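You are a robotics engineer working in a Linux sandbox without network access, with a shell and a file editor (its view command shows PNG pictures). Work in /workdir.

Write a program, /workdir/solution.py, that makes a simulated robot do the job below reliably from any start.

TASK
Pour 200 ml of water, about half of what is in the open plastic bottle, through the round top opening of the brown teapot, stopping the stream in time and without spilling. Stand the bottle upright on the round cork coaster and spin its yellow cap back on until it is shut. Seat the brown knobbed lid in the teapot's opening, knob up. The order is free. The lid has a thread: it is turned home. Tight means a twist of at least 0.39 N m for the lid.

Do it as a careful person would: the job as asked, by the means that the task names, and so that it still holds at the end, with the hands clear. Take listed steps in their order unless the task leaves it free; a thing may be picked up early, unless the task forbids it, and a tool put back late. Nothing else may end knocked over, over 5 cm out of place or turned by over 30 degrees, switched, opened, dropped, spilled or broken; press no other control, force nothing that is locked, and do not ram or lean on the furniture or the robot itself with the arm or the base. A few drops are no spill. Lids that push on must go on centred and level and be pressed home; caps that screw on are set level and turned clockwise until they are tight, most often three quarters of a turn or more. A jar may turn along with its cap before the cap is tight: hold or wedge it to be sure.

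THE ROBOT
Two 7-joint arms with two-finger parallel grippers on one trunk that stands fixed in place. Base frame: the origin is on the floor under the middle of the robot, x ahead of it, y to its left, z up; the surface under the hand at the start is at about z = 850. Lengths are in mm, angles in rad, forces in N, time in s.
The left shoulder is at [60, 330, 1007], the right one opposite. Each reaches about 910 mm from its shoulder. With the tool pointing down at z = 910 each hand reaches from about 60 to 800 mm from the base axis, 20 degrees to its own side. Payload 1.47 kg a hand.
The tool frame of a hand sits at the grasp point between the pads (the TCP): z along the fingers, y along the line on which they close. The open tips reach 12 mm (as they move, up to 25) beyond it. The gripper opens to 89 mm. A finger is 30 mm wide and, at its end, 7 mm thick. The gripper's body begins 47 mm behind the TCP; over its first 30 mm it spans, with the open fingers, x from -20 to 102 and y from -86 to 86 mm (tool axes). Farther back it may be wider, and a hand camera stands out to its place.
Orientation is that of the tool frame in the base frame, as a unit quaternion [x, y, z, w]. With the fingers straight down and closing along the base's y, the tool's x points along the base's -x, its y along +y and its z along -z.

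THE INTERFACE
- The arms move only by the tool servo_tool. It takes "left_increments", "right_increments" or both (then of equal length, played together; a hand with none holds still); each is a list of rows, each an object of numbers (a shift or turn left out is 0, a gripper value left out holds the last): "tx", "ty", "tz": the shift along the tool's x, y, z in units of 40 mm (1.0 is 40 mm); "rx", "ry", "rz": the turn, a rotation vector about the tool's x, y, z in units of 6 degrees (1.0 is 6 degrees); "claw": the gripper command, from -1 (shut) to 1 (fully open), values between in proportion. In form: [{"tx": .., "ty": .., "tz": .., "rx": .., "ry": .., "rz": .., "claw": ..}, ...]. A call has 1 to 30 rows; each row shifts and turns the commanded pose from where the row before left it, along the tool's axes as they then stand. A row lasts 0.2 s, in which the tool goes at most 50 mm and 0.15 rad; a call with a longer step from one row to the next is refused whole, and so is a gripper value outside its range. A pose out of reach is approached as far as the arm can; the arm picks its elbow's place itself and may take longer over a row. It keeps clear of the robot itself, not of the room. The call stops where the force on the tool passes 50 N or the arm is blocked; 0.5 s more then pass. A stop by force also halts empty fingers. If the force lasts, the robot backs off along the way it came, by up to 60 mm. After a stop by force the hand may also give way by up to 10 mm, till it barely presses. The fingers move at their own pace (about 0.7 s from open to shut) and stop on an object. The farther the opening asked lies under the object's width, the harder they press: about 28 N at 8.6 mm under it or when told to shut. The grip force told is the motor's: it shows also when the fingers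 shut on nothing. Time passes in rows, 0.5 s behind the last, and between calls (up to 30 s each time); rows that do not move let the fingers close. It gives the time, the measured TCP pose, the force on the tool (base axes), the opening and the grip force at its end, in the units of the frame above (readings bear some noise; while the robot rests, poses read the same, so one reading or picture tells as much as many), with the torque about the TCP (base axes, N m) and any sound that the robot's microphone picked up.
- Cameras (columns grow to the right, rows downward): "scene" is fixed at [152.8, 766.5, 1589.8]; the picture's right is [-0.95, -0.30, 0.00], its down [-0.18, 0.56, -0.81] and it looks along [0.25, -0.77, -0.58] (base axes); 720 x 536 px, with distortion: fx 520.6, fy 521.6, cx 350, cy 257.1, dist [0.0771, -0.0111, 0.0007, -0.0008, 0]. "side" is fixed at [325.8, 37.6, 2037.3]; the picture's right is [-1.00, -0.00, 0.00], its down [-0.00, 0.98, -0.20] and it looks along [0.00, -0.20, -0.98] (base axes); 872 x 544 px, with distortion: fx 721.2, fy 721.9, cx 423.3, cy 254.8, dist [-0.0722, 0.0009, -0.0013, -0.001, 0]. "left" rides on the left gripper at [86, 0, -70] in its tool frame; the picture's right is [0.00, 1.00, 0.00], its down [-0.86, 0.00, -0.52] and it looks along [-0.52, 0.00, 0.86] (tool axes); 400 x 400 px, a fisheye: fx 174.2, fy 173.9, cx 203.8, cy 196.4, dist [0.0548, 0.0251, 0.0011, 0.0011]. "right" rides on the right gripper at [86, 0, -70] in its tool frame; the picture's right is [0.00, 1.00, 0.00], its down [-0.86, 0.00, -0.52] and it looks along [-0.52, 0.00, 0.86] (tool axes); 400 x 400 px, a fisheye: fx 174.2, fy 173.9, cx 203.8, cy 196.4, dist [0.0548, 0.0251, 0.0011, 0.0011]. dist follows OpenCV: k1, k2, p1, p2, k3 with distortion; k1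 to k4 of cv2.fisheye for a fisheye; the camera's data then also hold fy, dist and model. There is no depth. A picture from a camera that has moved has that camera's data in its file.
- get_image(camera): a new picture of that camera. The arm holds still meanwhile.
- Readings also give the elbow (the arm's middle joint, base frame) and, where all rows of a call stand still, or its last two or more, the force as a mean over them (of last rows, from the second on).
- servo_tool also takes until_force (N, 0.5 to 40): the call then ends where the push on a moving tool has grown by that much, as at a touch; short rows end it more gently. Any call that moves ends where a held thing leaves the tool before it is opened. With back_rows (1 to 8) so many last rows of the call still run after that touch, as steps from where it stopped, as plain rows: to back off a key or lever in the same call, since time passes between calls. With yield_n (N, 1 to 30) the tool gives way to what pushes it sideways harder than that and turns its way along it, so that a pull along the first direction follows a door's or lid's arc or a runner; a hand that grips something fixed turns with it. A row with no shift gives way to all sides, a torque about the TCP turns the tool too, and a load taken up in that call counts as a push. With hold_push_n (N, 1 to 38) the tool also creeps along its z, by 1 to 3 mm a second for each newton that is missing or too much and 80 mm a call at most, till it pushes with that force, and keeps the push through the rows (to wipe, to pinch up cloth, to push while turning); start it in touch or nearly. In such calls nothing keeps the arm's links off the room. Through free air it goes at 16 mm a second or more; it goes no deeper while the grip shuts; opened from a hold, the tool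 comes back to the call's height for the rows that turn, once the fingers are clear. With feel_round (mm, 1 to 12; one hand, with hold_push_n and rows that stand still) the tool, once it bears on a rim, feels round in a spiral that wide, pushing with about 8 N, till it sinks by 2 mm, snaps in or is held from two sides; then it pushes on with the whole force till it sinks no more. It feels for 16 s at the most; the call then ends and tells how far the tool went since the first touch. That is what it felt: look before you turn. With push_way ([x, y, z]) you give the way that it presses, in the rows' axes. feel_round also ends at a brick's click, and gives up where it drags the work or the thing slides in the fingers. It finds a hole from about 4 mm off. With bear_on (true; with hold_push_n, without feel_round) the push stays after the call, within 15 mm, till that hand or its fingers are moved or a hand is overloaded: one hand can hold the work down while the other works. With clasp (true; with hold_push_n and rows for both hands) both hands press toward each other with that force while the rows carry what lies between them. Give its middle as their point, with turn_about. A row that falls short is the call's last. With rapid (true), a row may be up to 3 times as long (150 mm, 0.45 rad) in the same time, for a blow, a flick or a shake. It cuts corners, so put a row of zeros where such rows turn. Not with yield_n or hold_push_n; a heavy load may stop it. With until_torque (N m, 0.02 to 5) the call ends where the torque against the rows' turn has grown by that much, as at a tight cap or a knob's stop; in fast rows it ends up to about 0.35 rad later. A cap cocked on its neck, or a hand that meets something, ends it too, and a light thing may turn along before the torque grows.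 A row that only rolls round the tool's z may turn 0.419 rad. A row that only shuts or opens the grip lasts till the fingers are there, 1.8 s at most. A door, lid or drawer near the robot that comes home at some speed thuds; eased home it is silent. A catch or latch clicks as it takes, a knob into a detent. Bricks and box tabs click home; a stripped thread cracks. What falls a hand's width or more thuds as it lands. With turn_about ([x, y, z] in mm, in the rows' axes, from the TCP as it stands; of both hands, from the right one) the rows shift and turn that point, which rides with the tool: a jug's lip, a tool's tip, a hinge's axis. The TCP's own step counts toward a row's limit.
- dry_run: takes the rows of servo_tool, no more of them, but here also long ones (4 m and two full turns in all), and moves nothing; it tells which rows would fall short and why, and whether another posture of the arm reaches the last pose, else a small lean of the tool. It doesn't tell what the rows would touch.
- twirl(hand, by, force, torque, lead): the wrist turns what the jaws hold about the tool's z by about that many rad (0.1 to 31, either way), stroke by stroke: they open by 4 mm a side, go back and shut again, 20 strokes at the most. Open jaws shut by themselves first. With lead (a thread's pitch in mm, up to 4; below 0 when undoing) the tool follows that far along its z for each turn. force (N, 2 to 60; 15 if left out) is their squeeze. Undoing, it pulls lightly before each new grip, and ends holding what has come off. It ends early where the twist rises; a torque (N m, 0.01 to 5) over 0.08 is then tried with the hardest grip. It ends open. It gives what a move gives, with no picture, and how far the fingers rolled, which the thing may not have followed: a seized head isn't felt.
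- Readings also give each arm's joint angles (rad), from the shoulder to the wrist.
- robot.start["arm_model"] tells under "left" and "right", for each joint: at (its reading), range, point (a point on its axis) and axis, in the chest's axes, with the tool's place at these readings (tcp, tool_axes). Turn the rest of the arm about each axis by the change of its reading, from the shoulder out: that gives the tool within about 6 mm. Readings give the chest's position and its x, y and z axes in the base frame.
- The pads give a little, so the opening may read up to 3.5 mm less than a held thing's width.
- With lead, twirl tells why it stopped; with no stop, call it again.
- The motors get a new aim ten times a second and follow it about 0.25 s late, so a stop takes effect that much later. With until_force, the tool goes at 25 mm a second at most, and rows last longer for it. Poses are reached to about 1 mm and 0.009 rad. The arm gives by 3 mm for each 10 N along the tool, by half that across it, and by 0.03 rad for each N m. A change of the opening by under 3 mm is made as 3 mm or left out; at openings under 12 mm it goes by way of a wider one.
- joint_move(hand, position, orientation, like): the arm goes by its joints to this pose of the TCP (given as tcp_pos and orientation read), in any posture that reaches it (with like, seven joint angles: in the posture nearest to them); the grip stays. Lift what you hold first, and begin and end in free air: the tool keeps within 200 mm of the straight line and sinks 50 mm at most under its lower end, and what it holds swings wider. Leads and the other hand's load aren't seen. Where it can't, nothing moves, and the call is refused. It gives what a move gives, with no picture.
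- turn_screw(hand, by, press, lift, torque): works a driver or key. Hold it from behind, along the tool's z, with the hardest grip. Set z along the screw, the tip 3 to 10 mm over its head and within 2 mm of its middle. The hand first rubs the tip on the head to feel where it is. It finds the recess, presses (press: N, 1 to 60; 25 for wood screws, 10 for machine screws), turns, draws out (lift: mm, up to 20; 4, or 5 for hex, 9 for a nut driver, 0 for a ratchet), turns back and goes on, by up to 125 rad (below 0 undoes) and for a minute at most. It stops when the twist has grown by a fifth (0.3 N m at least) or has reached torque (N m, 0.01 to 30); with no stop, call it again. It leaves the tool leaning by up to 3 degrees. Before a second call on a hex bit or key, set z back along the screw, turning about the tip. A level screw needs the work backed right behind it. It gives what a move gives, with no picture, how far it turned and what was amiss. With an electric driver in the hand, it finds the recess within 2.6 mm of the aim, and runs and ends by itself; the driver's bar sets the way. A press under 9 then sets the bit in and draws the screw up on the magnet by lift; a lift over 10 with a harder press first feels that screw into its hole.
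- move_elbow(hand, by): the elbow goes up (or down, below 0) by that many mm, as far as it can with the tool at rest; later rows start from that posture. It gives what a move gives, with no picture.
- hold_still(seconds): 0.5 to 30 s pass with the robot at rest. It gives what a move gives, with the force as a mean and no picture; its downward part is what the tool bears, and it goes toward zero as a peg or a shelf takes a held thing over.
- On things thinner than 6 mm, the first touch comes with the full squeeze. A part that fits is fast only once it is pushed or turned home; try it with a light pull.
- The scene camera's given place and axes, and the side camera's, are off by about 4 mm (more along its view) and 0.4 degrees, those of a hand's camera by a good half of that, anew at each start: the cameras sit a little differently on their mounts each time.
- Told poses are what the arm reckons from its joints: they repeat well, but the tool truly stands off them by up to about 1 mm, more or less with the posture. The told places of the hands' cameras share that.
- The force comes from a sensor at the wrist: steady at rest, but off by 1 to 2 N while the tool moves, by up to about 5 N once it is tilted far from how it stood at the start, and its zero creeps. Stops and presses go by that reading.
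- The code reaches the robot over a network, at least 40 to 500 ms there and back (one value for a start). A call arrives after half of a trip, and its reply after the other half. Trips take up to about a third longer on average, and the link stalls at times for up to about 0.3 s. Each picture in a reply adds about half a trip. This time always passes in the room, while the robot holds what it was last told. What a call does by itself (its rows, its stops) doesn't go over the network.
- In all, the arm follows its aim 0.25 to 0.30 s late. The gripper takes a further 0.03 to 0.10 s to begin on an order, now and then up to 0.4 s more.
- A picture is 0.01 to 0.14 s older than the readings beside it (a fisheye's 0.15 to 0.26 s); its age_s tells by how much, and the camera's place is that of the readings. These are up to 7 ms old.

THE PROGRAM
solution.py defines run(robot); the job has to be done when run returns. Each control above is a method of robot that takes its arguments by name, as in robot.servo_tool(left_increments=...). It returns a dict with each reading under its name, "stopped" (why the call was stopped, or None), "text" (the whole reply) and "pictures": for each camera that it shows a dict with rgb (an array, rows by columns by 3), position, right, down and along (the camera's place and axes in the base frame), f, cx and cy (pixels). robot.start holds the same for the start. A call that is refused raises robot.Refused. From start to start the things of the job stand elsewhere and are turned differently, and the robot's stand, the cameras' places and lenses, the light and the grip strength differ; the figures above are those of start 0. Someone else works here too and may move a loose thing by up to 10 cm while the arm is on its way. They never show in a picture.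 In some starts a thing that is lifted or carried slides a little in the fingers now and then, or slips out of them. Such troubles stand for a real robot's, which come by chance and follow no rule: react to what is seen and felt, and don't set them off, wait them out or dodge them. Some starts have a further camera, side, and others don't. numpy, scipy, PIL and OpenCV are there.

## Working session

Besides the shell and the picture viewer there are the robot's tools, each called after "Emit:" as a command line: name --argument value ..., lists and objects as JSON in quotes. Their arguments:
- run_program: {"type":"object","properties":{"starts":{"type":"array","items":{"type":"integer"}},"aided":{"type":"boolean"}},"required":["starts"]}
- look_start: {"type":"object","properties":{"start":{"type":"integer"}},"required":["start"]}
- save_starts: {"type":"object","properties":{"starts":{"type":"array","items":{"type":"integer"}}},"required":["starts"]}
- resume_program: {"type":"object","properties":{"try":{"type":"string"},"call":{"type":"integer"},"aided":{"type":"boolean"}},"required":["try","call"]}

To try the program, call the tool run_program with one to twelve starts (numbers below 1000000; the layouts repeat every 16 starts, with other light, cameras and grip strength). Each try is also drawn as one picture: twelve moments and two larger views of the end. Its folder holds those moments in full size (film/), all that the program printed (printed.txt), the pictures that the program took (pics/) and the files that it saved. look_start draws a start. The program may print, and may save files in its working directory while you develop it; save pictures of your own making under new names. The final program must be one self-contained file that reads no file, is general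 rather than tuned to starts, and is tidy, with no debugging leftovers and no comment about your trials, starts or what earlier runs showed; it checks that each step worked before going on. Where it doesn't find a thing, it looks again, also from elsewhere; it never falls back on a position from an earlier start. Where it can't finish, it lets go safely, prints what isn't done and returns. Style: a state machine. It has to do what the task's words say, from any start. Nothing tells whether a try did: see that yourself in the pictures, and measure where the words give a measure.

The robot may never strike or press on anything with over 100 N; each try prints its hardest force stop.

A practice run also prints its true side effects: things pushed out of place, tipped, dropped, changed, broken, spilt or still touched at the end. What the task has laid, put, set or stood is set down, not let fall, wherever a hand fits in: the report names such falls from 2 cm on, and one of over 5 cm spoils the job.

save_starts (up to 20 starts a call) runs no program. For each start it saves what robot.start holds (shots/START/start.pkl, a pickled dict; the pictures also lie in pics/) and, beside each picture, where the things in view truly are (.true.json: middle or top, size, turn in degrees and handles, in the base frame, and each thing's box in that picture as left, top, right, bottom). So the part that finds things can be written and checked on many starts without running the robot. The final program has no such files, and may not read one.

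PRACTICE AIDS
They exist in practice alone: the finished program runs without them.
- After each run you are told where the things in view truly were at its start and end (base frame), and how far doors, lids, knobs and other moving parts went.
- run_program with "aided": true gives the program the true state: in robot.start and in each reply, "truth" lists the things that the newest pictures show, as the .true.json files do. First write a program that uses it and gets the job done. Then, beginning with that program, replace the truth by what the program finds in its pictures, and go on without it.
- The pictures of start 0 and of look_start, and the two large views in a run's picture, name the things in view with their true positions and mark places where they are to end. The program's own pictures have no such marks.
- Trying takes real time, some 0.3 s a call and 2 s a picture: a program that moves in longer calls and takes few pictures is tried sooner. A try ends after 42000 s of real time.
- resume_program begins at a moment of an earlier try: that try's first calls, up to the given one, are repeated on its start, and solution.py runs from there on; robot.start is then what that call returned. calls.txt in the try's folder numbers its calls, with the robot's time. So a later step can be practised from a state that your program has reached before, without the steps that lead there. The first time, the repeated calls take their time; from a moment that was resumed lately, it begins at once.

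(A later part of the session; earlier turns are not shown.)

```bash
cd /workdir && cat src/b_eye.py src/c_gauge.py
```

```text
# ----------------------------------------------------------------------------------- sight

ROUND = heading(np.arange(36) * np.pi / 18)
WORKSPACE = (110, 800), (-480, 560)


class Shape:
    """A round thing as a camera sees it.

    It has a colour and a profile of (height, radius). The colour runs `depth` inward from the
    outline, a contrast of `faint` counts as an edge, and a match of `enough` as the thing.
    """

    def __init__(self, colour, profile, depth, faint, enough):
        self.colour, self.depth, self.faint, self.enough = colour, depth, faint, enough
        self.points = np.vstack([radius * ROUND + [0, 0, height] for height, radius in profile])


RING = [(199.3, 16.3), (203.7, 16.3)]           # the yellow ring that stays on the bottle's neck
TEAPOT = [(2, 42), (16, 58), (35, 71), (55, 72), (78, 68), (98, 58), (119, 41.5)]
SHAPES = {
    "bottle": Shape("grey", [(3, 29), (15, 32), (140, 31)], 6, 0.3, 0.45),
    "ring from above": Shape("yellow", RING, 2.5, 0.2, 0.22),
    "ring from aslant": Shape("yellow", RING, 2.5, 0.2, 0.33),
    "ring from the side": Shape("yellow", np.subtract(RING, [0, 1]), 2.5, 0.25, 0.5),
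    "cap on the bottle": Shape("yellow", [RING[0], (216.5, 16)], 4, 0.25, 0.4),
    "cap": Shape("yellow", [(0, 16), (13, 16)], 5, 0.2, 0.35),
    "coaster": Shape("cork", [(3, 50), (6, 50)], 7, 0.6, 0.6),
    "coaster under the bottle": Shape("cork", [(3, 50), (6, 50)], 7, 0.6, 0.3),
    "lid": Shape("brown", [(0, 34), (11.5, 43), (38, 8)], 6, 0.6, 0.58),
    "teapot": Shape("brown", TEAPOT, 7, 0.6, 0.38),
    "side of the teapot": Shape("brown", TEAPOT, 7, 0.6, 0.17)}
# Places (toward the spout, up) where the teapot has its spout and handle, and where it has gaps.
TEAPOT_SOLID = np.array([[92, 57], [106, 76], [118, 94], [120, 102], [118, 108], [-80, 98], [-101, 90], [-120, 57.0]])
TEAPOT_GAPS = np.array([[80, 100], [123, 50], [-88, 55], [-121, 100], [-119, 108.0]])


def ramp(values, zero, one):
    return np.clip((values - zero) / (one - zero), 0, 1)


def grid(*axes):
    return np.column_stack(variants(*axes))


class View:
    """A picture from a hand's camera, read as how yellow, brown, cork-like and grey each pixel is.

    Colours count against the camera's tint: the table's colour in its first picture.
    """

    def __init__(self, picture, tint=None):
        self.picture, self.origin = picture, picture["position"]
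        self.axes = np.array([picture["right"], picture["down"], picture["along"]])
        self.open = np.zeros(picture["rgb"].shape[:2], np.float32)
        cv2.circle(self.open, (round(picture["cx"]), round(picture["cy"])), round(1.18 * picture["f"]), 1, -1)
        levels = np.log(cv2.GaussianBlur(picture["rgb"].astype(np.float32), (0, 0), 0.55) + 6)
        if tint is None:
            table = self.project(grid(np.arange(220, 650, 10), np.arange(-350, 400, 10), [TABLE]))
            tint = np.median(self.read(levels, table)[self.read(self.open, table) > 0.9], axis=0)
        self.tint = tint
        red, green, blue = np.moveaxis(levels - tint, 2, 0)
        warmth = green - blue
        redness = red - green - 0.25 * warmth
        self.colours = {
            "yellow": ramp((red + green) / 2 - blue + 0.15 * np.clip(green, -2, 0.6), -0.4, 1.6)
            * ramp(redness, 0.2, 0.1),
            "brown": ramp(redness, 0.06, 0.16) * ramp(redness, 0.6, 0.45) * ramp(red, -1.9, -1.3),
            "cork": ramp(redness + 0.1 * np.clip(green, 0, 0.8), 0.05, 0.12) * ramp(redness, 0.2, 0.15)
            * ramp(green, -0.2, 0.3),
            "grey": ramp(warmth, 0.1, -0.45) * ramp(green, 1.1, 0.8) * ramp(green, -0.8, -0.4)}

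    def project(self, points):
        picture = self.picture
        x, y, z = np.moveaxis((points - self.origin) @ self.axes.T, -1, 0)
        off = np.hypot(x, y) + 1e-9
        angle = np.minimum(np.arctan2(off, z), 1.5)
        scale = angle * np.polyval([*picture["dist"][::-1], 1], angle ** 2) / off
        return np.stack([picture["cx"] + picture["f"] * scale * x, picture["cy"] + picture["fy"] * scale * y], -1)

    @staticmethod
    def read(image, pixels):
        """The image's values at the pixels; zero outside it."""
        flat = pixels.reshape(-1, 2).astype(np.float32)
        rows = np.resize(flat, (len(flat) // 1000 + 1, 1000, 2))
        values = cv2.remap(image, rows, None, cv2.INTER_LINEAR).reshape(-1, *image.shape[2:])
        return values[:len(flat)].reshape(*pixels.shape[:-1], *image.shape[2:])

    def hide(self, points):
        """Leave out what lies behind the hull of the points."""
        cv2.fillConvexPoly(self.open, cv2.convexHull(np.round(self.project(points)).astype(np.int32)), 0)

    def match(self, shape, places):
        """For each place of a thing's foot, how well its colour sets off its outline there, up to 1."""
        pixels = self.project(places[:, None] + shape.points)
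        outermost = np.argmax(ROUND[:, :2] @ pixels.transpose(0, 2, 1), axis=2)
        corners = np.take_along_axis(pixels, outermost[..., None], axis=1)
        sides = np.roll(corners, -1, axis=1) - corners
        outward = sides[..., ::-1] * [1, -1] / (np.linalg.norm(sides, axis=2, keepdims=True) + 1e-9)
        shares = np.linalg.norm(sides / (np.ptp(corners, axis=1, keepdims=True) + 1e-9), axis=2) + 1e-9
        away = np.linalg.norm(places + shape.points.mean(0) - self.origin, axis=1)
        depth = (shape.depth * self.picture["f"] / away)[:, None]
        across = np.hstack([depth * [-1, -0.65, -0.3], np.maximum(depth, 2.2) * [0.3, 0.8, 1.3]])
        rim = corners[:, :, None] + sides[:, :, None] * np.array([1, 3, 5])[:, None] / 6
        samples = rim[:, :, :, None] + across[:, None, None, :, None] * outward[:, :, None, None]
        contrast = self.read(self.colours[shape.colour], samples) @ [1, 1, 1, -1, -1, -1] / 3
        weights = shares[..., None] / 3 * self.read(self.open, samples[..., [0, -1], :]).min(-1)
        edges = np.sum(weights * contrast / np.hypot(contrast, shape.faint), axis=(1, 2))
        return edges / np.maximum(weights.sum(axis=(1, 2)), 0.6 * shares.sum(1))

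    def scan(self, shape, places):
        """As match, for many places: those where the thing's colour hardly changes count as zero."""
        pixels = self.project(places[:, None] + shape.points[::5])
        middle = pixels.mean(axis=1, keepdims=True)
        inner, outer = (self.read(self.colours[shape.colour], middle + scale * (pixels - middle)) for scale in (0.8, 1.6))
        traces = np.mean((inner - 0.7 * outer) * self.read(self.open, pixels), axis=1)
        likely = np.argsort(-traces)[:3000]
        matches = np.zeros(len(places))
        for part in np.array_split(likely, len(likely) // 250 + 1):
            matches[part] = self.match(shape, places[part])
        return matches

    def find(self, name, near, reach, foot, play=0.0):
        """The best place of a thing's foot within the reach, its height free by the play; its match."""
        shape = SHAPES[name]
        centre, limits = np.append(near, foot), np.array([reach, reach, play])
        places = centre + shape.depth * grid(*[np.arange(-count, count + 1) for count in limits // shape.depth])
        matches = self.scan(shape, places)
        steps = grid([-1, 0, 1], [-1, 0, 1], [-1, 0, 1] if play else [0])
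        for size, keep in zip(shape.depth / np.array([2, 2, 4, 4, 8, 16]), (30, 12, 8, 6, 4, 2)):
            places = places[np.argsort(-matches)[:keep], None] + size * steps
            places = np.unique(np.clip(places, centre - limits, centre + limits).reshape(-1, 3).round(3), axis=0)
            matches = self.match(shape, places)
        return places[np.argmax(matches)], matches.max()

    def spout_votes(self, xy):
        """For each way round, how well a spout that points so explains the teapot's picture."""
        foot, _ = self.find("teapot", xy, 14, TABLE)

        def brown(parts):
            pixels = self.project(foot + parts[:, :1] * ROUND[:, None] + parts[:, 1:] * [0, 0, 1])
            return np.sum((self.read(self.colours["brown"], pixels) - 0.5) * self.read(self.open, pixels), axis=1)
        return brown(TEAPOT_SOLID) - 0.6 * brown(TEAPOT_GAPS)

    def hide_neck(self, xy):
        """Leave out the yellow ring of the bottle that stands there."""
        self.hide(np.vstack([[*xy, TABLE + height] + 26 * ROUND for height in (190, 218)]))


def search(views, name, teapot, last):
    """The place on the table where the views best agree on a thing, likelier near its last place.

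    Also how well it matches there, and how near its best rival elsewhere comes, as a share.
    """
    xs, ys = (np.arange(low, high, 4.0) for low, high in WORKSPACE)
    places = grid(xs, ys, [TABLE])

    def within(radius, xy):
        return xy is not None and np.linalg.norm(places[:, :2] - xy, axis=1) < radius

    def chart(view, part):
        matches = view.scan(SHAPES[part], places).reshape(len(xs), -1)
        return np.maximum(cv2.dilate(matches, np.ones((3, 3))), 0).ravel()

    charts = np.sort([chart(view, name) * (1 + chart(view, "ring from above") if name == "bottle" else 1)
                      for view in views], axis=0)
    total = (charts[-1] + 0.5 * charts[:-1].sum(0)) * (1 + 0.25 * within(125, last)) * (1 - within(85, teapot)) + 1e-9
    best = np.argmax(total)
    rival = total[~within(2 * SHAPES[name].points[:, 0].max(), places[best, :2])].max()
    fits = [view.find(name, places[best, :2], 12, TABLE) for view in views]
    weights = np.maximum([match for _, match in fits], 0.01) ** 6
    return (weights @ [place for place, _ in fits])[:2] / weights.sum(), charts[-1, best], rival / total[best]


class Eye:
    """Takes pictures with the hands' cameras, with the hand and what it pinches left out."""

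    def __init__(self, rig):
        self.rig = rig
        self.tints = {}

    def view(self, hand, picture, held):
        view = View(picture, self.tints.get(hand))
        self.tints[hand] = view.tint
        half = self.rig.gap(hand) / 2
        solids = [grid([-60, 0, 22], np.linspace(-75, 75, 7), [-65, -45])]
        for side in (-1, 1):
            solids.append(grid([-16, 16], side * (half + np.array([0, 10])), [-45, 26 - half / 4]))
            solids.append(grid([-18, 18], side * (half + np.array([8, 42])), [-45, -18]))
        if held in PINCH_HEIGHTS:
            solids.append(SHAPES[held].points * [1.12, 1.12, -1.4] + [0, 0, PINCH_HEIGHTS[held] + 6])
        for solid in solids:
            view.hide(self.rig.place(hand) + solid @ self.rig.turn(hand).T)
        return view

    def look(self, hand, held):
        return self.view(hand, self.rig.call("get_image", camera=hand)["pictures"][hand], held)

    def height_of_grip(self, view, neck):
        """How far over the held bottle's foot the right hand has it, by its neck; None if that is hidden."""
        level, upright = SIDEWAYS @ self.rig.turn("right").T, copy.copy(view)
        upright.origin, upright.axes = level @ (view.origin - self.rig.place("right")), view.axes @ level.T
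        foot, match = upright.find(neck, [GRIP_DEPTH, 0], 5, -GRIP_HEIGHT - 15, 25)
        return -foot[2] if match > SHAPES[neck].enough else None


# ------------------------------------------------------------------------------------ dose

NEWTONS_PER_ML = 0.00981
# What a bottle of this shape has let out, in ml, once it has rested at a tilt, in degrees.
TILTS = np.array([60, 66, 70, 74, 76, 78, 80, 84, 88, 92, 96, 102.0])
DRAINED = np.array([0, 25, 52, 92, 120, 156, 196, 286, 376, 460, 525, 580.0])
DRAIN_TIME = 3.6                # s, the lag with which the water follows the tilt


class Gauge:
    """Reckons what has been poured from the bottle's tilt and from the load on the wrist.

    The fill is unknown, so every fill is played through, and each counts by how well it
    explains the weighings. The sensor's zero creeps, hangs on the tilt and shifts with each move.
    """

    def __init__(self, clock, tilt):
        self.lacking, self.gain = variants(np.arange(20, 450, 2.0), [0.94, 0.97, 1, 1.03, 1.06])
        self.doubt = ((self.gain - 1) / 0.02) ** 2
        self.belief = np.full(len(self.gain), 1 / len(self.gain))
        self.out = np.zeros(len(self.gain))
        self.clock, self.tilt, self.moves = clock, tilt, 0
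        self.weighings, self.zeros = [], []

    def due(self, tilt):
        return self.gain * (np.interp(tilt, TILTS, DRAINED) - self.lacking)

    def run_to(self, clock):
        share = 1 - np.exp(-max(clock - self.clock, 0) / DRAIN_TIME)
        self.out = self.out + share * np.maximum(self.due(self.tilt) - self.out, 0)
        self.clock = max(clock, self.clock)

    def note_tilt(self, clock, tilt):
        self.run_to(clock)
        self.tilt, self.moves = tilt, self.moves + 1

    def note_load(self, load, clock):
        self.run_to(clock)
        self.weighings.append([clock, self.tilt, self.moves])
        self.zeros.append(load / NEWTONS_PER_ML + self.out)
        time, tilt, move = (np.array(self.weighings) - self.weighings[0]).T
        spread = (np.eye(len(time)) + 1.6 ** 2 * np.minimum.outer(time, time) + np.outer(tilt, tilt)
                  + 11 ** 2 * np.equal.outer(move, move) + 1e6)
        zeros = np.array(self.zeros) - self.zeros[0]
        misfit = np.sum(zeros * np.linalg.solve(spread, zeros), axis=0) + self.doubt
        self.belief = np.exp((misfit.min() - misfit) / 2)
        self.belief /= self.belief.sum()

    def poured(self, seconds_on=0.0):
        """What is out now, or will be after so many more seconds at this tilt."""
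        flowing = np.maximum(self.due(self.tilt) - self.out, 0)
        return float(self.belief @ (self.out + (1 - np.exp(-seconds_on / DRAIN_TIME)) * flowing))

    def tilt_for(self, amount):
        return float(np.interp(self.belief @ (self.lacking + amount / self.gain), DRAINED, TILTS))
```

```bash
cd /workdir && cat src/c_rig.py src/d_plan.py
```

```text
# ----------------------------------------------------------------------------------- robot

class Rig:
    """The robot's controls, with its latest readings and the pose that each hand was sent to."""

    def __init__(self, robot):
        self.robot = robot
        self.now = dict(robot.start)
        self.arms = {hand: Arm(robot.start, hand) for hand in OTHER}
        self.stance = {hand: DOWN for hand in OTHER}
        self.aim = {}
        for hand in OTHER:
            camera_side = self.turn(hand)[:, 0]
            self.aim[hand] = np.append(self.place(hand), [np.arctan2(camera_side[1], camera_side[0]), 0])

    def call(self, control, **arguments):
        try:
            reply = getattr(self.robot, control)(**arguments)
        except self.robot.Refused as refusal:
            raise Setback("%s was refused: %s" % (control, refusal)) from refusal
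        self.now.update(reply)
        return reply

    def place(self, hand):
        return np.array(self.now[hand + "_tcp_pos"])

    def turn(self, hand):
        return Rotation.from_quat(self.now[hand + "_orientation"]).as_matrix()

    def joints(self, hand):
        return np.array(self.now[hand + "_joint angles"])

    def gap(self, hand):
        return self.now[hand + "_finger_gap"]

    def balls(self, hand):
        centres, radii = self.arms[hand].balls(self.joints(hand))
        return np.column_stack([centres[0], radii])

    def jaws(self, hand, opening):
        claw = float(np.clip(2 * opening / 89 - 1, -1, 1))
        self.call("servo_tool", **{hand + "_increments": [{"claw": claw}]})

    def weigh(self, hand, seconds):
        """The hand's mean load (N, downward) over a rest, and the middle of that time."""
        reply = self.call("hold_still", seconds=seconds)
        return -reply[hand + "_mean force"][2], reply["clock"] - seconds / 2

    def glide(self, hand, poses, **options):
        """Go through the poses, a row each. Tells why the arm stopped early, if it did."""
        poses = np.asarray(poses)
        places = np.vstack([self.place(hand), poses[:, :3]])
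        turns = np.vstack([[self.turn(hand)], orientation(poses, self.stance[hand])])
        shifts = np.einsum("nij,ni->nj", turns[:-1], np.diff(places, axis=0)) / 40
        twists = Rotation.from_matrix(turns[:-1].transpose(0, 2, 1) @ turns[1:]).as_rotvec() / np.radians(6)
        rows = [dict(zip(("tx", "ty", "tz", "rx", "ry", "rz"), row))
                for row in np.hstack([shifts, twists]).tolist()]
        for first in range(0, len(rows), 30):
            reply = self.call("servo_tool", **{hand + "_increments": rows[first:first + 30]}, **options)
            if reply["stopped"]:
                break
        self.aim[hand] = poses[-1]
        if reply["stopped"] or self.miss(hand) > 9:
            self.aim[hand] = self.nearest_pose(hand, poses)
            return reply["stopped"] or "the %s hand fell short of its aim" % hand
        return None

    def miss(self, hand):
        """How far the hand is from its aim, in mm, with 0.01 rad counted as 1 mm."""
        aim = self.aim[hand]
        twist = Rotation.from_matrix(self.turn(hand).T @ orientation(aim, self.stance[hand]))
        return max(np.linalg.norm(self.place(hand) - aim[:3]), 100 * twist.magnitude())

    def nearest_pose(self, hand, poses):
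        """Where the hand stands, with its yaw counted on the same round as the nearest of the poses."""
        near = poses[np.argmin(np.linalg.norm(poses[:, :3] - self.place(hand), axis=1))]
        yaw, _, roll = Rotation.from_matrix(self.turn(hand) @ self.stance[hand].T).as_euler("ZYX")
        return np.append(self.place(hand), [near[3] + (yaw - near[3] + np.pi) % (2 * np.pi) - np.pi, roll])

    def line(self, hand, goal, step):
        """Poses along the straight way to the goal, easing in and out."""
        way = goal - self.aim[hand]
        rows = max(np.linalg.norm(way[:3]) / step, np.linalg.norm(way[3:]) / min(0.12, step / 250))
        pace = np.ones(int(np.ceil(rows)) + 1)
        pace[[0, -1]] = 0.5
        return self.aim[hand] + np.cumsum(pace)[:, None] / pace.sum() * way

    def move(self, hand, *route, step=35):
        for goal in route:
            stopped = self.glide(hand, self.line(hand, goal, step))
            if not stopped and self.miss(hand) > 4:
                stopped = self.glide(hand, self.line(hand, goal, step))
            if stopped or self.miss(hand) > 5:
                raise Setback(stopped or "the %s hand fell short of its aim" % hand)

    def settle(self, hand, goal):
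        """Move, then take out what error is left."""
        self.move(hand, goal, step=15)
        for _ in range(3):
            if self.miss(hand) > 0.7:
                self.move(hand, goal)

    def touch_down(self, hand, lowest, force, step=1.5):
        """Sink till the hand bears with that force, or to the lowest height; the height reached."""
        goal = pose(self.aim[hand][:2], lowest, *self.aim[hand][3:])
        self.glide(hand, self.line(hand, goal, step), until_force=force)
        return self.place(hand)[2]

    def work(self, hand, control, /, **arguments):
        """Call a control that leads the hand by itself; its reply."""
        reply = self.call(control, **arguments)
        self.aim[hand] = self.nearest_pose(hand, self.aim[hand][None])
        self.aim[hand][4] = 0
        return reply

    def swing(self, hand, goal, stance, like):
        """Go to a pose by the joints, in the posture given. Tells whether the arm took the order."""
        quaternion = Rotation.from_matrix(orientation(goal, stance)).as_quat()
        try:
            self.call("joint_move", hand=hand, position=goal[:3].tolist(),
                      orientation=quaternion.tolist(), like=like.tolist())
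        except Setback:
            return False
        self.stance[hand], self.aim[hand] = stance, goal
        if self.miss(hand) > 8:
            self.aim[hand] = self.nearest_pose(hand, goal[None])
            raise Setback("the %s arm did not get to its new posture" % hand)
        return True


# -------------------------------------------------------------------------------- planning

STAND_OFF = 75.0                # the open fingers are clear of the bottle this far back
CARRY = RIM + GRIP_HEIGHT + 35  # the held bottle clears the teapot
LOOK_TILT, DRY_TILT, LAST_TILT = 55.0, 64.0, 98.0       # degrees
YAWS = np.radians(np.arange(-180, 180, 15.0))
PARKS = {"left": ((330, 545), np.pi / 2), "right": ((330, -545), -np.pi / 2)}

BOTTLE_BALLS = np.array([[30, 34], [65, 34], [100, 34], [135, 32], [170, 22], [200, 18.0]])     # height, radius
SPOUT_BALLS = ((-90, 65, 38), (85, 60, 24), (105, 85, 18), (120, 105, 16))      # outward, height, radius
PINCHED_BALLS = {"lid": [[0, 0, 22, 43.0]], "cap": [[0, 0, 20, 17.0]]}


class Planner:
    """Knows where the things are, and finds ways for the arms among them."""

    def __init__(self, robot):
        self.rig = Rig(robot)
        self.at = {}
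        self.spout = 0.0
        self.held = dict.fromkeys(OTHER)
        self.grip_height = GRIP_HEIGHT
        self.done = dict.fromkeys(("pour", "stand", "lid", "cap"), False)
        self.setbacks = dict.fromkeys(self.done, 0)
        self.goal = "pour"
        self.random = np.random.default_rng(0)

    def bottle_foot(self):
        on_coaster = "coaster" in self.at and distance(self.at["bottle"], self.at["coaster"]) < COASTER_RADIUS
        return TABLE + COASTER_HEIGHT * on_coaster

    def teapot_balls(self):
        xy = self.at["teapot"]
        balls = [[*xy, TABLE + 55, 72]] + [[*(xy + 28 * way[:2]), RIM - 19, 22] for way in ROUND[::6]]
        balls += [[*(xy + out * heading(self.spout)[:2]), TABLE + up, radius] for out, up, radius in SPOUT_BALLS]
        return balls + [[*xy, RIM + 10, 20]] * self.done["lid"]

    def room(self, hand, floor=CLUTTER - 15, ignoring=None, bottle_in_hand=False):
        """The surroundings of one arm as they stand now."""
        things = [[0, 0, 0, 1.0]]
        load = PINCHED_BALLS.get(self.held[hand])
        if "teapot" in self.at and ignoring != "teapot":
            things.extend(self.teapot_balls())
        if bottle_in_hand or hand == "right" and self.held[hand] == "bottle":
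            centres = [[GRIP_DEPTH, 0, height - self.grip_height] for height in BOTTLE_BALLS[:, 0]] @ SIDEWAYS
            load = np.column_stack([centres, BOTTLE_BALLS[:, 1]])
        elif "bottle" in self.at and ignoring != "bottle":
            things.extend([*self.at["bottle"], TABLE + height + 3, radius] for height, radius in BOTTLE_BALLS)
        return Room(np.array(things), self.rig.balls(OTHER[hand]), floor, load)

    def whim(self, count):
        """Random costs that grow with the setbacks, so that a new attempt takes another way."""
        return self.random.uniform(0, 0.5 * self.setbacks[self.goal], count)

    def choose(self, hand, route, room, liking=0.0, sequel=None):
        """Of a route's variants, the easiest one to follow from where the hand is, and its number."""
        route = np.stack(np.broadcast_arrays(*route))
        joints = np.tile(self.rig.joints(hand), (route.shape[1], 1))
        ends, cost = self.rig.arms[hand].follow(joints, [self.rig.aim[hand], *route], self.rig.stance[hand], room)
        cost += liking + self.whim(len(cost)) + 0.04 * np.abs(route[:2, :, 3] - self.rig.aim[hand][3]).max(0)
        best = np.argsort(cost)[:24]
        best = best[np.isfinite(cost[best])]
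        if not len(best):
            raise NoWay(hand)
        if sequel:
            best = best[np.argsort(cost[best] + np.minimum(sequel(ends[best], route[-1, best]), 50))]
        return route[:, best[0]], best[0]

    def swing_to(self, hand, stance, route, room, liking=0.0, sequel=None):
        """Of a route's variants choose the easiest, and bring the empty hand to its first pose."""
        self.rise(hand)
        arm, joints = self.rig.arms[hand], self.rig.joints(hand)
        route = np.stack(np.broadcast_arrays(*route))
        starts, which = arm.postures(joints, route[0], stance, room)
        if not len(starts):
            raise NoWay(hand)
        ends, cost = arm.follow(starts, route[:, which], stance, room)
        cost += arm.swing_strain(joints, starts, self.room(hand)) + (liking + self.whim(route.shape[1]))[which]
        best = np.argsort(cost)
        best = best[np.isfinite(cost[best])]
        if sequel and len(best):
            best = best[np.sort(np.concatenate([np.flatnonzero(which[best] == k)[:3] for k in set(which)]))][:48]
            best = best[np.argsort(cost[best] + np.minimum(sequel(ends[best], route[-1, which[best]]), 50))]
        for k in best[:8]:
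            if self.rig.swing(hand, route[0, which[k]], stance, starts[k]):
                return route[:, which[k]]
        raise NoWay(hand)

    def drawn_in(self, hand, xy, shifts):
        """The place, moved toward the hand's shoulder by each of the shifts."""
        inward = self.rig.arms[hand].point[1, :2] - xy
        return xy + shifts[:, None] * inward / np.linalg.norm(inward)

    def rise(self, hand):
        """Up and clear of the things, shifting toward or from the shoulder where the arm needs that."""
        aim = self.rig.aim[hand]
        if aim[2] > HIGH - 65:
            return
        straight, height, shift, turn = variants([25, 0], [HIGH, HIGH - 60], [0, 60, 130, 200, -60, -130], [0, -0.5, 0.5])
        xy = self.drawn_in(hand, aim[:2], shift)
        route = [pose(aim[:2], np.maximum(aim[2] + straight, CLUTTER + 25), aim[3]), pose(xy, height, aim[3] + turn)]
        try:
            route, _ = self.choose(hand, route, self.room(hand, floor=TABLE - 30),
                                   (HIGH - height) / 100 - straight / 25 + np.abs(shift) / 300 + np.abs(turn) / 3)
        except NoWay:
            route = [pose(aim[:2], HIGH - 60, aim[3])]
        self.rig.move(hand, *route)

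    def perch(self, hand, xy, yaw):
        """Bring a hand high over a place, pointing down; an empty one has its camera on the yaw's side."""
        aim = self.rig.aim[hand]
        if aim[2] == PERCH and distance(aim, xy) < 80:
            return
        self.rise(hand)
        turns = self.rig.aim[hand][3] + YAWS if self.held[hand] else yaw + np.radians([-30, 0, 30])
        dx, dy, yaws = variants([-70, 0, 70], [-25, 25], turns)
        route = [pose(xy + np.column_stack([dx, dy]), PERCH, yaws)]
        if self.held[hand]:
            self.rig.move(hand, *self.choose(hand, route, self.room(hand))[0])
        else:
            work = [[x, y, TABLE + 230, 110] for x in (220, 380) for y in range(-400, 401, 160)]
            self.swing_to(hand, DOWN, route, self.room(hand), sequel=self.cost_of_crowding(hand, work))

    def park(self, hand):
        """Out to the hand's own side, its camera looking in over the work."""
        self.perch(hand, *PARKS[hand])

    def pour_pose(self, way, degrees):
        """The hand's pose that keeps the tilted bottle's lip just over the teapot's opening.

        The way is the hand's yaw, the side that it rolls to, and a lift that clears the spout.
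        """
        yaw, side, lift = way
        tilt, toward = np.radians(degrees), (side * heading(yaw - np.pi / 2).T[:2]).T
        length = BOTTLE_HEIGHT - self.grip_height
        lip_out = length * np.sin(tilt) + LIP_RADIUS * np.cos(tilt)
        lip_up = length * np.cos(tilt) - LIP_RADIUS * np.sin(tilt)
        clear = np.interp(degrees, [55, 64, 72, 85, 100], [100, 68, 48, 30, 24])
        clear = clear + lift * np.interp(degrees, [64, 85, 92], [1, 0.5, 0])
        return pose(self.at["teapot"] - (lip_out + 12) * toward, RIM + clear - lip_up, yaw, side * tilt, -GRIP_DEPTH)

    def pour_route(self, way):
        """Carry the bottle near the teapot, lean it to look past it, pour, and stand it up again."""
        leaning = self.pour_pose(way, LOOK_TILT)
        xy, yaw, roll = leaning[..., :2], leaning[..., 3], leaning[..., 4]
        tilts = [self.pour_pose(way, degrees) for degrees in (DRY_TILT, 72, 85, LAST_TILT - 3)]
        return [pose(xy, CARRY, yaw, 0, -80), pose(xy, CARRY, yaw, roll, -80), pose(xy, CARRY - 30, yaw, roll),
                *tilts, tilts[0], pose(xy, CARRY, yaw, roll), pose(xy, CARRY, yaw)]

    def stand_route(self, xy, foot, yaw):
        """Carry the bottle to a place, lower it and draw back."""
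        home = foot + self.grip_height
        return [pose(xy, CARRY, yaw, 0, -GRIP_DEPTH), pose(xy, home, yaw, 0, -GRIP_DEPTH),
                pose(xy, home, yaw, 0, -STAND_OFF), pose(xy, CARRY, yaw, 0, -STAND_OFF)]

    def cost_of_standing(self, joints, poses):
        k, turn = variants(np.arange(len(joints)), np.radians(np.arange(-150, 151, 30)))
        route = self.stand_route(self.at.get("coaster", self.at["bottle"]), TABLE, poses[k, 3] + turn)
        room = self.room("right", bottle_in_hand=True)
        _, cost = self.rig.arms["right"].follow(joints[k], [poses[k], *route], SIDEWAYS, room)
        return (cost + 0.04 * np.abs(turn)).reshape(len(joints), -1).min(1)

    def cost_of_pouring(self, joints, poses):
        k, turn, side, lift = variants(np.arange(len(joints)), np.radians(np.arange(-140, 141, 20)), [-1, 1], [0, 36])
        route = self.pour_route((poses[k, 3] + turn, side, lift))
        room = self.room("right", floor=TABLE + 42, bottle_in_hand=True)
        ends, cost = self.rig.arms["right"].follow(joints[k], [poses[k], *route], SIDEWAYS, room)
        cost = (cost + 0.04 * np.abs(turn) + lift / 40).reshape(len(joints), -1)
        best = np.arange(len(joints)) * cost.shape[1] + cost.argmin(1)
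        return cost.min(1) + np.minimum(self.cost_of_standing(ends[best], route[-1][best]), 20)

    def cost_of_crowding(self, hand, space):
        """A cost for how near an arm's links come to a space (balls) that the other arm needs."""
        def cost(joints, _):
            centres, radii = self.rig.arms[hand].balls(joints)
            return 2 * np.maximum(0, 1 - least_gap(centres[:, 2:13], radii[2:13], np.array(space)) / 100) ** 2
        return cost
```

```bash
cd /workdir && cat src/e_hands.py src/f_job.py; cat dev/logwrap.py dev/x7.py
```

```text
# -------------------------------------------------------------------------------- handling

DOSE = 200.0                    # ml
SQUEEZE = {"bottle": 52.5, "lid": 0, "cap": 0}          # openings asked for; the bottle's wall is thin
WIDTHS = {"bottle": (53.5, 66), "lid": (14, 25), "cap": (26, 36)}


class Handler(Planner):
    """The small acts that the steps of the job are made of."""

    def __init__(self, robot):
        super().__init__(robot)
        self.eye = Eye(self.rig)
        self.taken_from = {}
        self.poured = 0.0

    def look(self, hand):
        return self.eye.look(hand, self.held[hand])

    def neck(self, ring):
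        """The shape that the bottle's neck is known by."""
        return "cap on the bottle" if self.done["cap"] else ring

    def confirm(self, view, name, leeway, shape=None, foot=TABLE, play=0.0):
        """Make sure that a thing is within the leeway of its known place; where the view has it."""
        place, match = view.find(shape or name, self.at[name], leeway + 10, foot, play)
        if match < SHAPES[shape or name].enough or distance(place, self.at[name]) > leeway:
            raise Setback("the %s is not where it was" % name)
        return place[:2]

    def centre_on(self, hand, name, looks, shape=None, foot=TABLE):
        """Find a thing's middle from two opposite sides, so that the camera's own error cancels."""
        views, places = [], []
        for look in looks:
            self.rig.move(hand, look)
            views.append(self.look(hand))
            places.append(self.confirm(views[-1], name, 25, shape, foot))
        if distance(*places) > 18:
            raise Setback("the %s is not where it was" % name)
        self.at[name] = np.mean(places, axis=0)
        return views

    def grip(self, hand, name):
        self.rig.jaws(hand, SQUEEZE[name])
        self.held[hand], self.taken_from[hand] = name, self.rig.aim[hand]
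        self.check_grip(hand)

    def has_grip(self, hand):
        narrowest, widest = WIDTHS[self.held[hand]]
        return narrowest < self.rig.gap(hand) < widest

    def check_grip(self, hand):
        if not self.has_grip(hand):
            raise Setback("the %s is not in the fingers as it should be" % self.held[hand])

    def check_bottle(self):
        """Make sure that the bottle is still held and note how far it has slid; the view of it."""
        self.check_grip("right")
        view = self.look("right")
        self.grip_height = self.eye.height_of_grip(view, self.neck("ring from the side")) or self.grip_height
        return view

    def let_go(self, hand):
        """Open the fingers and draw them off: back from the bottle, up from what was pinched."""
        aim = self.rig.aim[hand]
        sideways = self.rig.stance[hand] is SIDEWAYS
        self.rig.jaws(hand, 89 if sideways else 60)
        self.held[hand] = None
        if sideways:
            self.grip_height = GRIP_HEIGHT
            self.rig.move(hand, pose(aim[:2], aim[2], aim[3], 0, GRIP_DEPTH - STAND_OFF), step=15)
        else:
            self.rig.move(hand, pose(aim[:2], aim[2] + 35, aim[3]), step=10)

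    def grasp_bottle(self, lifting, sequel):
        """Close the right hand round the standing bottle, from the side."""
        rig, xy, foot = self.rig, self.at["bottle"], self.bottle_foot()
        height = foot + GRIP_HEIGHT
        rig.jaws("right", 89)
        yaw, far = variants(YAWS, [35] if lifting else [35, 110])
        route = [pose(xy, HIGH - 20, yaw, 0, -STAND_OFF - far), pose(xy, height + 100, yaw, 0, -STAND_OFF - 20),
                 pose(xy, height, yaw, 0, -STAND_OFF), pose(xy, height, yaw, 0, -GRIP_DEPTH)]
        route += [pose(xy, CARRY, yaw, 0, -GRIP_DEPTH)] * lifting
        route = self.swing_to("right", SIDEWAYS, route, self.room("right", ignoring="bottle"), far / 400, sequel)
        yaw = route[0, 3]
        for waypoint in route[1:3]:
            self.at["bottle"] = self.confirm(self.look("right"), "bottle", 22, self.neck("ring from aslant"), foot)
            rig.move("right", waypoint + [*(self.at["bottle"] - xy), 0, 0, 0], step=20)
        stand_off, across = rig.aim["right"], heading(yaw + np.pi / 2)[:2]
        try:
            for back in (40, GRIP_DEPTH, GRIP_DEPTH):
                seen = self.confirm(self.look("right"), "bottle", 18, self.neck("ring from the side"), foot, 3)
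                self.at["bottle"] = self.at["bottle"] + across * (across @ (seen - self.at["bottle"]))
                rig.move("right", pose(self.at["bottle"], height, yaw, 0, -back), step=15)
        except Setback:
            rig.move("right", stand_off, step=15)
            raise
        self.grip("right", "bottle")

    def carry_bottle(self, xy, foot):
        """Bring the held bottle upright over a place."""
        yaws = self.rig.aim["right"][3] + np.radians(np.arange(-170, 171, 10))
        route, _ = self.choose("right", self.stand_route(xy, foot, yaws), self.room("right"))
        self.rig.move("right", route[0], step=25)
        self.check_bottle()

    def lower_bottle(self, foot):
        """Set the bottle down straight under where it is held, by touch, and let go of it."""
        aim = self.rig.aim["right"]
        if aim[2] > foot + self.grip_height + 25:
            self.rig.move("right", pose(aim[:2], foot + self.grip_height + 25, aim[3]), step=20)
        self.check_bottle()
        lowest = foot + self.grip_height - 15
        if self.rig.touch_down("right", lowest, 4) < lowest + 1:
            raise Setback("the bottle finds nothing to stand on")
        self.at["bottle"] = aim[:2] + GRIP_DEPTH * heading(aim[3])[:2]
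        self.let_go("right")

    def pinch(self, hand, name):
        """Pick a small round thing off the table, from above."""
        rig, xy, height = self.rig, self.at[name], TABLE + PINCH_HEIGHTS[name]
        rig.jaws(hand, 60)
        yaw, half_turn, look = variants(YAWS[::2], [-np.pi, np.pi], [TABLE + 120, TABLE + 250])
        last = yaw + half_turn
        route = [pose(xy, HIGH, yaw), pose(xy, look, yaw), pose(xy, look, last), pose(xy, height, last), pose(xy, HIGH, last)]
        route = self.swing_to(hand, DOWN, route, self.room(hand, floor=TABLE - 30), (look - TABLE) / 150)
        self.centre_on(hand, name, route[1:3])
        xy, yaw = self.at[name], route[-1, 3]
        rig.move(hand, pose(xy, height + 30, yaw))
        self.confirm(self.look(hand), name, 11)
        if rig.touch_down(hand, height + 1, 8, step=4) > height + 4:
            raise Setback("something is in the way of the fingers")
        rig.settle(hand, pose(xy, height, yaw))
        self.confirm(self.look(hand), name, 11)
        self.grip(hand, name)
        rig.move(hand, pose(xy, height + 15, yaw), step=8)
        self.check_grip(hand)

    def hold_over(self, hand, target, top, aside, shape=None, foot=TABLE):
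        """Carry the pinched thing to just over the top of its target, lined up on the target's middle."""
        rig, xy, resting = self.rig, self.at[target], top + PINCH_HEIGHTS[self.held[hand]]
        self.rise(hand)
        turn, half_turn, above, shift = variants(np.radians(np.arange(-300, 301, 20)), [-np.pi, np.pi], [40, 0], [0, 50])
        near, yaw = self.drawn_in(hand, xy, shift), rig.aim[hand][3] + turn
        last = yaw + half_turn
        route = [pose(near, resting + 45 + above, yaw, 0, -aside), pose(near, resting + 45, yaw, 0, -aside),
                 pose(near, resting + 45, last, 0, -aside), pose(xy, resting + 20, last), pose(xy, resting - 10, last)]
        route, _ = self.choose(hand, route, self.room(hand, ignoring=target), (40 - above) / 100 + shift / 40)
        rig.move(hand, route[0])
        self.check_grip(hand)
        self.centre_on(hand, target, route[1:3], shape, foot)
        rig.move(hand, pose(self.at[target], resting + 20, route[-1, 3]))
        rig.settle(hand, pose(self.at[target], resting + 10, route[-1, 3]))
        self.check_grip(hand)
        return resting

    def put_back(self, hand):
        """Set what the hand holds down where it was taken."""
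        rig, aim, home = self.rig, self.rig.aim[hand], self.taken_from[hand]
        if self.held[hand] == "bottle":
            if distance(aim, home) > 15:
                rig.move(hand, pose(aim[:2], CARRY, aim[3]), step=15)
                self.carry_bottle(self.at["bottle"], home[2] - GRIP_HEIGHT)
            self.lower_bottle(home[2] - GRIP_HEIGHT)
        else:
            self.rise(hand)
            turn, height = variants(YAWS, [HIGH, HIGH - 60])
            route = [pose(home[:2], z, rig.aim[hand][3] + turn) for z in (height, home[2] + 15)]
            rig.move(hand, *self.choose(hand, route, self.room(hand, floor=TABLE - 30))[0])
            rig.touch_down(hand, home[2] - 8, 3)
            self.let_go(hand)

    def tip(self, way, gauge, *tilts):
        stopped = self.rig.glide("right", [self.pour_pose(way, degrees) for degrees in tilts])
        tilt = np.degrees(np.arccos((self.rig.turn("right") @ SIDEWAYS[2])[2]))
        gauge.note_tilt(self.rig.now["clock"] - 0.15 - 0.2 * len(tilts), tilt)
        if stopped:
            raise Setback(stopped)

    def weigh_at_rest(self, way, gauge):
        """Several weighings with a nudge between them, which evens out the sensor's shifts."""
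        for nudge in (1, 0) * 4:
            self.tip(way, gauge, DRY_TILT - nudge)
            gauge.note_load(*self.rig.weigh("right", 0.5))

    def stream(self, way, gauge, amount):
        """Tilt step by step, weighing in between, till the amount is out; then cut the stream."""
        tilt = max(DRY_TILT + 8, gauge.tilt_for(gauge.poured()) if gauge.poured() > 20 else 0)
        try:
            self.tip(way, gauge, *np.linspace(DRY_TILT, tilt, 8)[1:])
            began = stepped = gauge.clock
            while gauge.poured(1.3) < amount:
                if gauge.clock - began > 150:
                    raise Setback("the water does not come")
                step = min(gauge.tilt_for(amount + 9) - gauge.tilt, 3, LAST_TILT - tilt)
                if step > 0.3 and gauge.clock - stepped > 5:
                    self.confirm(self.check_bottle(), "teapot", 22, "side of the teapot")
                    tilt = gauge.tilt + step
                    self.tip(way, gauge, tilt)
                    stepped = gauge.clock
                gauge.note_load(*self.rig.weigh("right", 0.5))
        finally:
            self.tip(way, gauge, *np.linspace(tilt, DRY_TILT, 7)[1:])

    def dose(self, way):
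        """Pour what is still missing, and weigh the bottle before and after."""
        gauge, before = Gauge(self.rig.now["clock"], DRY_TILT), self.poured
        try:
            self.weigh_at_rest(way, gauge)
            for _ in range(3):
                if before + gauge.poured() < DOSE - 7:
                    self.stream(way, gauge, DOSE - before)
                    self.weigh_at_rest(way, gauge)
        finally:
            self.poured = before + gauge.poured()

    def check_lid(self, home):
        """Feel with the parted fingertips for the lid's dome, which stands higher unless the lid is seated."""
        self.rig.jaws("right", 30)
        dome = self.rig.touch_down("right", home - 9, 3)
        self.rig.move("right", pose(self.rig.aim["right"][:2], dome + 3, self.rig.aim["right"][3]))
        if not home - 8 < dome < home + 2.5:
            self.rig.jaws("right", SQUEEZE["lid"])
            raise Setback("the lid does not sit in the opening")


# ------------------------------------------------------------------------------------- job

TWIST = 0.5                     # N m, safely over the 0.39 that counts as tight
THREAD_PITCH = 3.0
LID_SINK, CAP_SINK = 10.0, 6.4  # how far each drops past the rim when it is centred
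ATTEMPTS = 4

# For each goal: the state that begins it, the things that it needs, and its wording.
GOALS = {"pour": ("study_teapot", {"bottle", "teapot"}, "200 ml poured into the teapot"),
         "stand": ("take_bottle", {"bottle", "coaster"}, "the bottle stood on the coaster"),
         "lid": ("take_lid", {"lid", "teapot"}, "the lid seated in the teapot"),
         "cap": ("take_cap", {"cap", "bottle"}, "the cap screwed onto the bottle")}
THINGS = "teapot", "bottle", "lid", "coaster", "cap"
LOOKOUTS = (("left", *PARKS["left"]), ("right", (400, -120), np.pi), ("right", *PARKS["right"]),
            ("left", (380, 180), np.pi), ("left", (420, -40), 0.0))


class Job(Handler):
    """The state machine. Each state does one step, checks it and names the next state."""

    def __init__(self, robot):
        super().__init__(robot)
        self.missing = set(THINGS)

    def run(self):
        state = "survey"
        while state != "finish":
            try:
                state = getattr(self, state)()
            except Setback as setback:
                print("%s: %s" % (state, setback))
                self.setbacks[self.goal] += 1
                state = "recover" if self.setbacks[self.goal] < ATTEMPTS + 3 else "finish"
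        print("poured about %.0f ml" % self.poured)
        for goal, (_, _, wording) in GOALS.items():
            if not self.done[goal]:
                print("NOT DONE:", wording)

    def next_goal(self):
        for goal, (state, things, _) in GOALS.items():
            if not self.done[goal] and self.setbacks[goal] < ATTEMPTS and not things & self.missing:
                self.goal = goal
                return state
        return "finish"

    def pick_out(self, views, rivalry):
        """Note the places of the missing things that stand out from their rivals in the views."""
        for name in (name for name in THINGS if name in self.missing):
            if name == "cap" and "bottle" not in self.missing:
                for view in views:
                    view.hide_neck(self.at["bottle"])
            teapot = None if "teapot" in self.missing else self.at["teapot"]
            xy, match, rival = search(views, name, teapot, self.at.get(name))
            if match > SHAPES[name].enough and rival < rivalry:
                self.at[name] = xy
                self.missing.remove(name)

    def survey(self):
        """Look from more and more places till the missing things are found; from more after setbacks."""
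        views = [self.look(hand) for hand in OTHER]
        for count, (hand, xy, yaw) in enumerate(LOOKOUTS, 1):
            try:
                self.perch(hand, xy, yaw)
            except NoWay:
                continue
            views.append(self.look(hand))
            if count >= self.setbacks[self.goal]:
                self.pick_out(views, 0.72)
            if not self.missing:
                break
        self.pick_out(views, 1.0)
        for name in sorted(self.missing):
            print("survey: the %s is not to be found" % name)
        return self.next_goal()

    def study_teapot(self):
        """Look into the teapot from two sides, for its middle and the way that its spout points."""
        xy = self.at["teapot"]
        self.park("left")
        self.rig.jaws("right", 89)
        yaw, half_turn, shift = variants(YAWS[::2], [-np.pi, np.pi], [0, 70])
        near = self.drawn_in("right", xy, shift)
        route = [pose(self.drawn_in("right", xy, 2.5 * shift), HIGH, yaw),
                 pose(near, RIM + 100, yaw, 0, -50), pose(near, RIM + 100, yaw + half_turn, 0, -50)]
        route = self.swing_to("right", DOWN, route, self.room("right"), shift / 140)
        views = self.centre_on("right", "teapot", route[1:])
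        self.spout = np.argmax(sum(view.spout_votes(self.at["teapot"]) for view in views)) * 2 * np.pi / len(ROUND)
        return "take_bottle"

    def take_bottle(self):
        self.park("left")
        self.grasp_bottle(True, self.cost_of_pouring if self.goal == "pour" else self.cost_of_standing)
        aim = self.rig.aim["right"]
        self.rig.move("right", pose(aim[:2], aim[2] + 12, aim[3]), step=5)
        self.check_grip("right")
        self.rig.move("right", pose(aim[:2], CARRY, aim[3]), step=20)
        self.check_bottle()
        return "pour" if self.goal == "pour" else "stand_bottle"

    def pour(self):
        rig = self.rig
        turn, side, lift = variants(np.radians(np.arange(-170, 171, 10)), [-1, 1], [0, 36])
        ways = np.array([rig.aim["right"][3] + turn, side, lift])
        route, k = self.choose("right", self.pour_route(ways), self.room("right", floor=TABLE + 42), lift / 40,
                               self.cost_of_standing)
        way = ways[:, k]
        try:
            rig.move("right", *route[:2], step=22)
            self.confirm(self.check_bottle(), "teapot", 20)
            rig.move("right", *self.pour_route(way)[2:4], step=15)
            self.confirm(self.check_bottle(), "teapot", 20, "side of the teapot")
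            self.dose(way)
            self.done["pour"] = True
        finally:
            aim = rig.aim["right"]
            rig.move("right", pose(aim[:2], CARRY, aim[3], np.clip(aim[4], *np.radians([-LOOK_TILT, LOOK_TILT]))),
                     pose(aim[:2], CARRY, aim[3]), step=22)
        self.goal = "stand"
        return "recover" if "coaster" in self.missing else "stand_bottle"

    def stand_bottle(self):
        for _ in range(3):
            self.carry_bottle(self.at["coaster"], TABLE + COASTER_HEIGHT)
            place, match = self.look("left").find("coaster", self.at["coaster"], 120, TABLE)
            if match < SHAPES["coaster"].enough or distance(place, self.at["coaster"]) < 15:
                break
            self.at["coaster"] = place[:2]
        self.lower_bottle(TABLE + COASTER_HEIGHT)
        self.check_standing()
        return self.next_goal()

    def check_standing(self):
        """From just behind the bottle, see that it stands upright, with the coaster evenly round it."""
        self.done["stand"] = False
        view = self.look("right")
        self.confirm(view, "bottle", 18, self.neck("ring from the side"), TABLE + COASTER_HEIGHT, 3)
        if distance(self.confirm(view, "coaster", 20, "coaster under the bottle"), self.at["bottle"]) > 18:
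            raise Setback("the bottle is not in the middle of the coaster")
        self.done["stand"] = True
        self.rise("right")

    def take_lid(self):
        self.park("left")
        self.pinch("right", "lid")
        return "seat_lid"

    def seat_lid(self):
        """Lower the lid into the opening and turn it till it is tight or plainly turns free."""
        home = self.hold_over("right", "teapot", RIM, 55) - LID_SINK
        self.confirm(self.look("right"), "teapot", 14, "side of the teapot")
        if self.rig.touch_down("right", home - 8, 4) < home - 7:
            raise Setback("the lid finds nothing to rest on")
        self.check_lid(home)
        self.rig.work("right", "twirl", hand="right", by=3 * np.pi, force=12, torque=TWIST)
        self.check_lid(home)
        self.done["lid"] = True
        self.let_go("right")
        self.rise("right")
        return self.next_goal()

    def take_cap(self):
        self.park("right")
        self.pinch("left", "cap")
        return "steady_bottle"

    def steady_bottle(self):
        """The cap waits high beside the bottle, or farther off, while the right hand takes hold."""
        top, shoulder = np.append(self.at["bottle"], TABLE + 470), self.rig.arms["left"].point[1] + [0, 0, 200]
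        crowding = self.cost_of_crowding("right", [[*point, 120] for point in np.linspace(top, shoulder, 4)])
        try:
            self.perch("left", self.at["bottle"] + [30, 170], None)
            self.grasp_bottle(False, crowding)
        except NoWay:
            self.park("left")
            self.grasp_bottle(False, crowding)
        return "set_cap"

    def set_cap(self):
        """Feel the cap onto the neck; the fingers open only once it has dropped over the lip."""
        rig, foot = self.rig, self.bottle_foot()
        resting = self.hold_over("left", "bottle", foot + BOTTLE_HEIGHT, 15, "ring from above", foot)
        touch = rig.touch_down("left", resting - 14, 4)
        held_in = rig.work("left", "servo_tool", left_increments=[{}] * 3, hold_push_n=9, feel_round=5)["stopped"]
        self.check_grip("left")
        aim = rig.aim["left"]
        if not (aim[2] < touch - 3.5 or held_in and aim[2] < resting - 5):
            raise Setback("the cap does not find the neck")
        rig.jaws("left", 40)
        rig.settle("left", pose(aim[:2], resting - CAP_SINK + 1, aim[3]))
        return "turn_cap"

    def turn_cap(self):
        """Turn till the twist says tight. A cap that binds early is cocked, and is undone again."""
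        turned = 0.0
        for _ in range(2):
            reply = self.rig.work("left", "twirl", hand="left", by=15, force=20, torque=TWIST, lead=THREAD_PITCH)
            turned += reply["fingers rolled"]
            if reply["stopped"]:
                break
        if turned < 3 or "rose to the torque" not in (reply["stopped"] or ""):
            self.rig.work("left", "twirl", hand="left", by=-10, force=20, torque=2 * TWIST, lead=-THREAD_PITCH)
            raise Setback("the cap does not turn home: %s" % reply["stopped"])
        self.done["cap"] = True
        self.let_go("left")
        self.park("left")
        self.let_go("right")
        if self.done["stand"]:
            self.goal = "stand"
            self.check_standing()
        self.rise("right")
        return self.next_goal()

    def recover(self):
        """Set down what the hands hold and draw them clear; the goal's things are looked for anew."""
        for hand in OTHER:
            if self.held[hand] and not self.has_grip(hand):
                self.let_go(hand)
        self.park("left")
        if self.held["right"]:
            self.put_back("right")
        self.rise("right")
        if self.held["left"]:
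            self.park("right")
            self.put_back("left")
            self.rise("left")
        if not self.done[self.goal]:
            self.missing |= GOALS[self.goal][1]
        return "survey"


def run(robot):
    Job(robot).run()

# ---- development wrapper
import pickle as _pickle, sys as _sys, time as _time, traceback as _tb
class Logged:
    def __init__(s,robot):
        s.r=robot; s.start=robot.start; s.Refused=robot.Refused; s.truth={}; s.log=[]; s.tag=''; s.n=0; s.t0=_time.time(); s.last=dict(robot.start)
        s.note(robot.start); s.log.append(dict(n=0,name='start',args={},tag='start',who='start',reply=robot.start))
    def note(s,rep):
        for t in rep.get('truth') or []: s.truth[t['name']]=t
    def __getattr__(s,name):
        f=getattr(s.r,name)
        def call(**kw):
            who=[fr.name for fr in _tb.extract_stack() if fr.filename.endswith('solution.py') and fr.name not in ('run','call','<module>','glide')]
            try: rep=f(**kw)
            except s.Refused as e:
                s.n+=1; print('  REFUSED',name,who,e); raise
            s.n+=1; s.note(rep); s.last.update(rep)
            s.log.append(dict(n=s.n,name=name,args=kw,tag=s.tag,who='/'.join(who),reply=rep,now={k:v for k,v in s.last.items() if k not in('pictures','text','truth','arm_model')},truth=dict(s.truth))); s.tag=''
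            if rep.get('stopped') and 'as much as was asked' not in rep['stopped'] and 'torque asked for' not in rep['stopped'] and 'it sank and bears' not in rep['stopped']: print('  STOP',s.n,'/'.join(who),rep['stopped'][:150])
            if 'heard' in rep: print('  HEARD',s.n,'/'.join(who),rep['heard'])
            return rep
        return call
def run(robot):
    r=Logged(robot)
    try: MAIN(r)
    finally: _pickle.dump(r.log,open('log.pkl','wb'))
def MAIN(r): Job(r).run()
# whole job, noting each fit
_fits=[]
_of=View.find
def _find(s,name,near,reach,foot,play=0.0):
    p,m=_of(s,name,near,reach,foot,play)
    who=[fr.name for fr in _tb.extract_stack() if fr.filename.endswith('solution.py') and fr.name not in ('run','MAIN','_find','<module>','confirm')]
    if 'search' not in who: _fits.append((_R[0].n,'/'.join(who),name,p.round(1).tolist(),round(float(m),2),round(distance(p,near),1)))
    return p,m
View.find=_find
_os=search
def search(views,name,*a):
    o=_os(views,name,*a); _fits.append((_R[0].n,'search %d views'%len(views),name,o[0].round(1).tolist(),round(float(o[1]),2),round(float(o[2]),2))); return o
_R=[]
def MAIN(r):
    _R.append(r); j=Job(r)
    try: j.run()
    finally:
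        open('fits.txt','w').write('\n'.join(' '.join(map(str,f)) for f in _fits))
        print('at',{k:v.round().tolist() for k,v in j.at.items()},'spout %.0f'%np.degrees(j.spout),'rolled',[e['reply'].get('fingers rolled') for e in r.log if e['name']=='twirl'],'t %.0f'%r.last['clock'])
```

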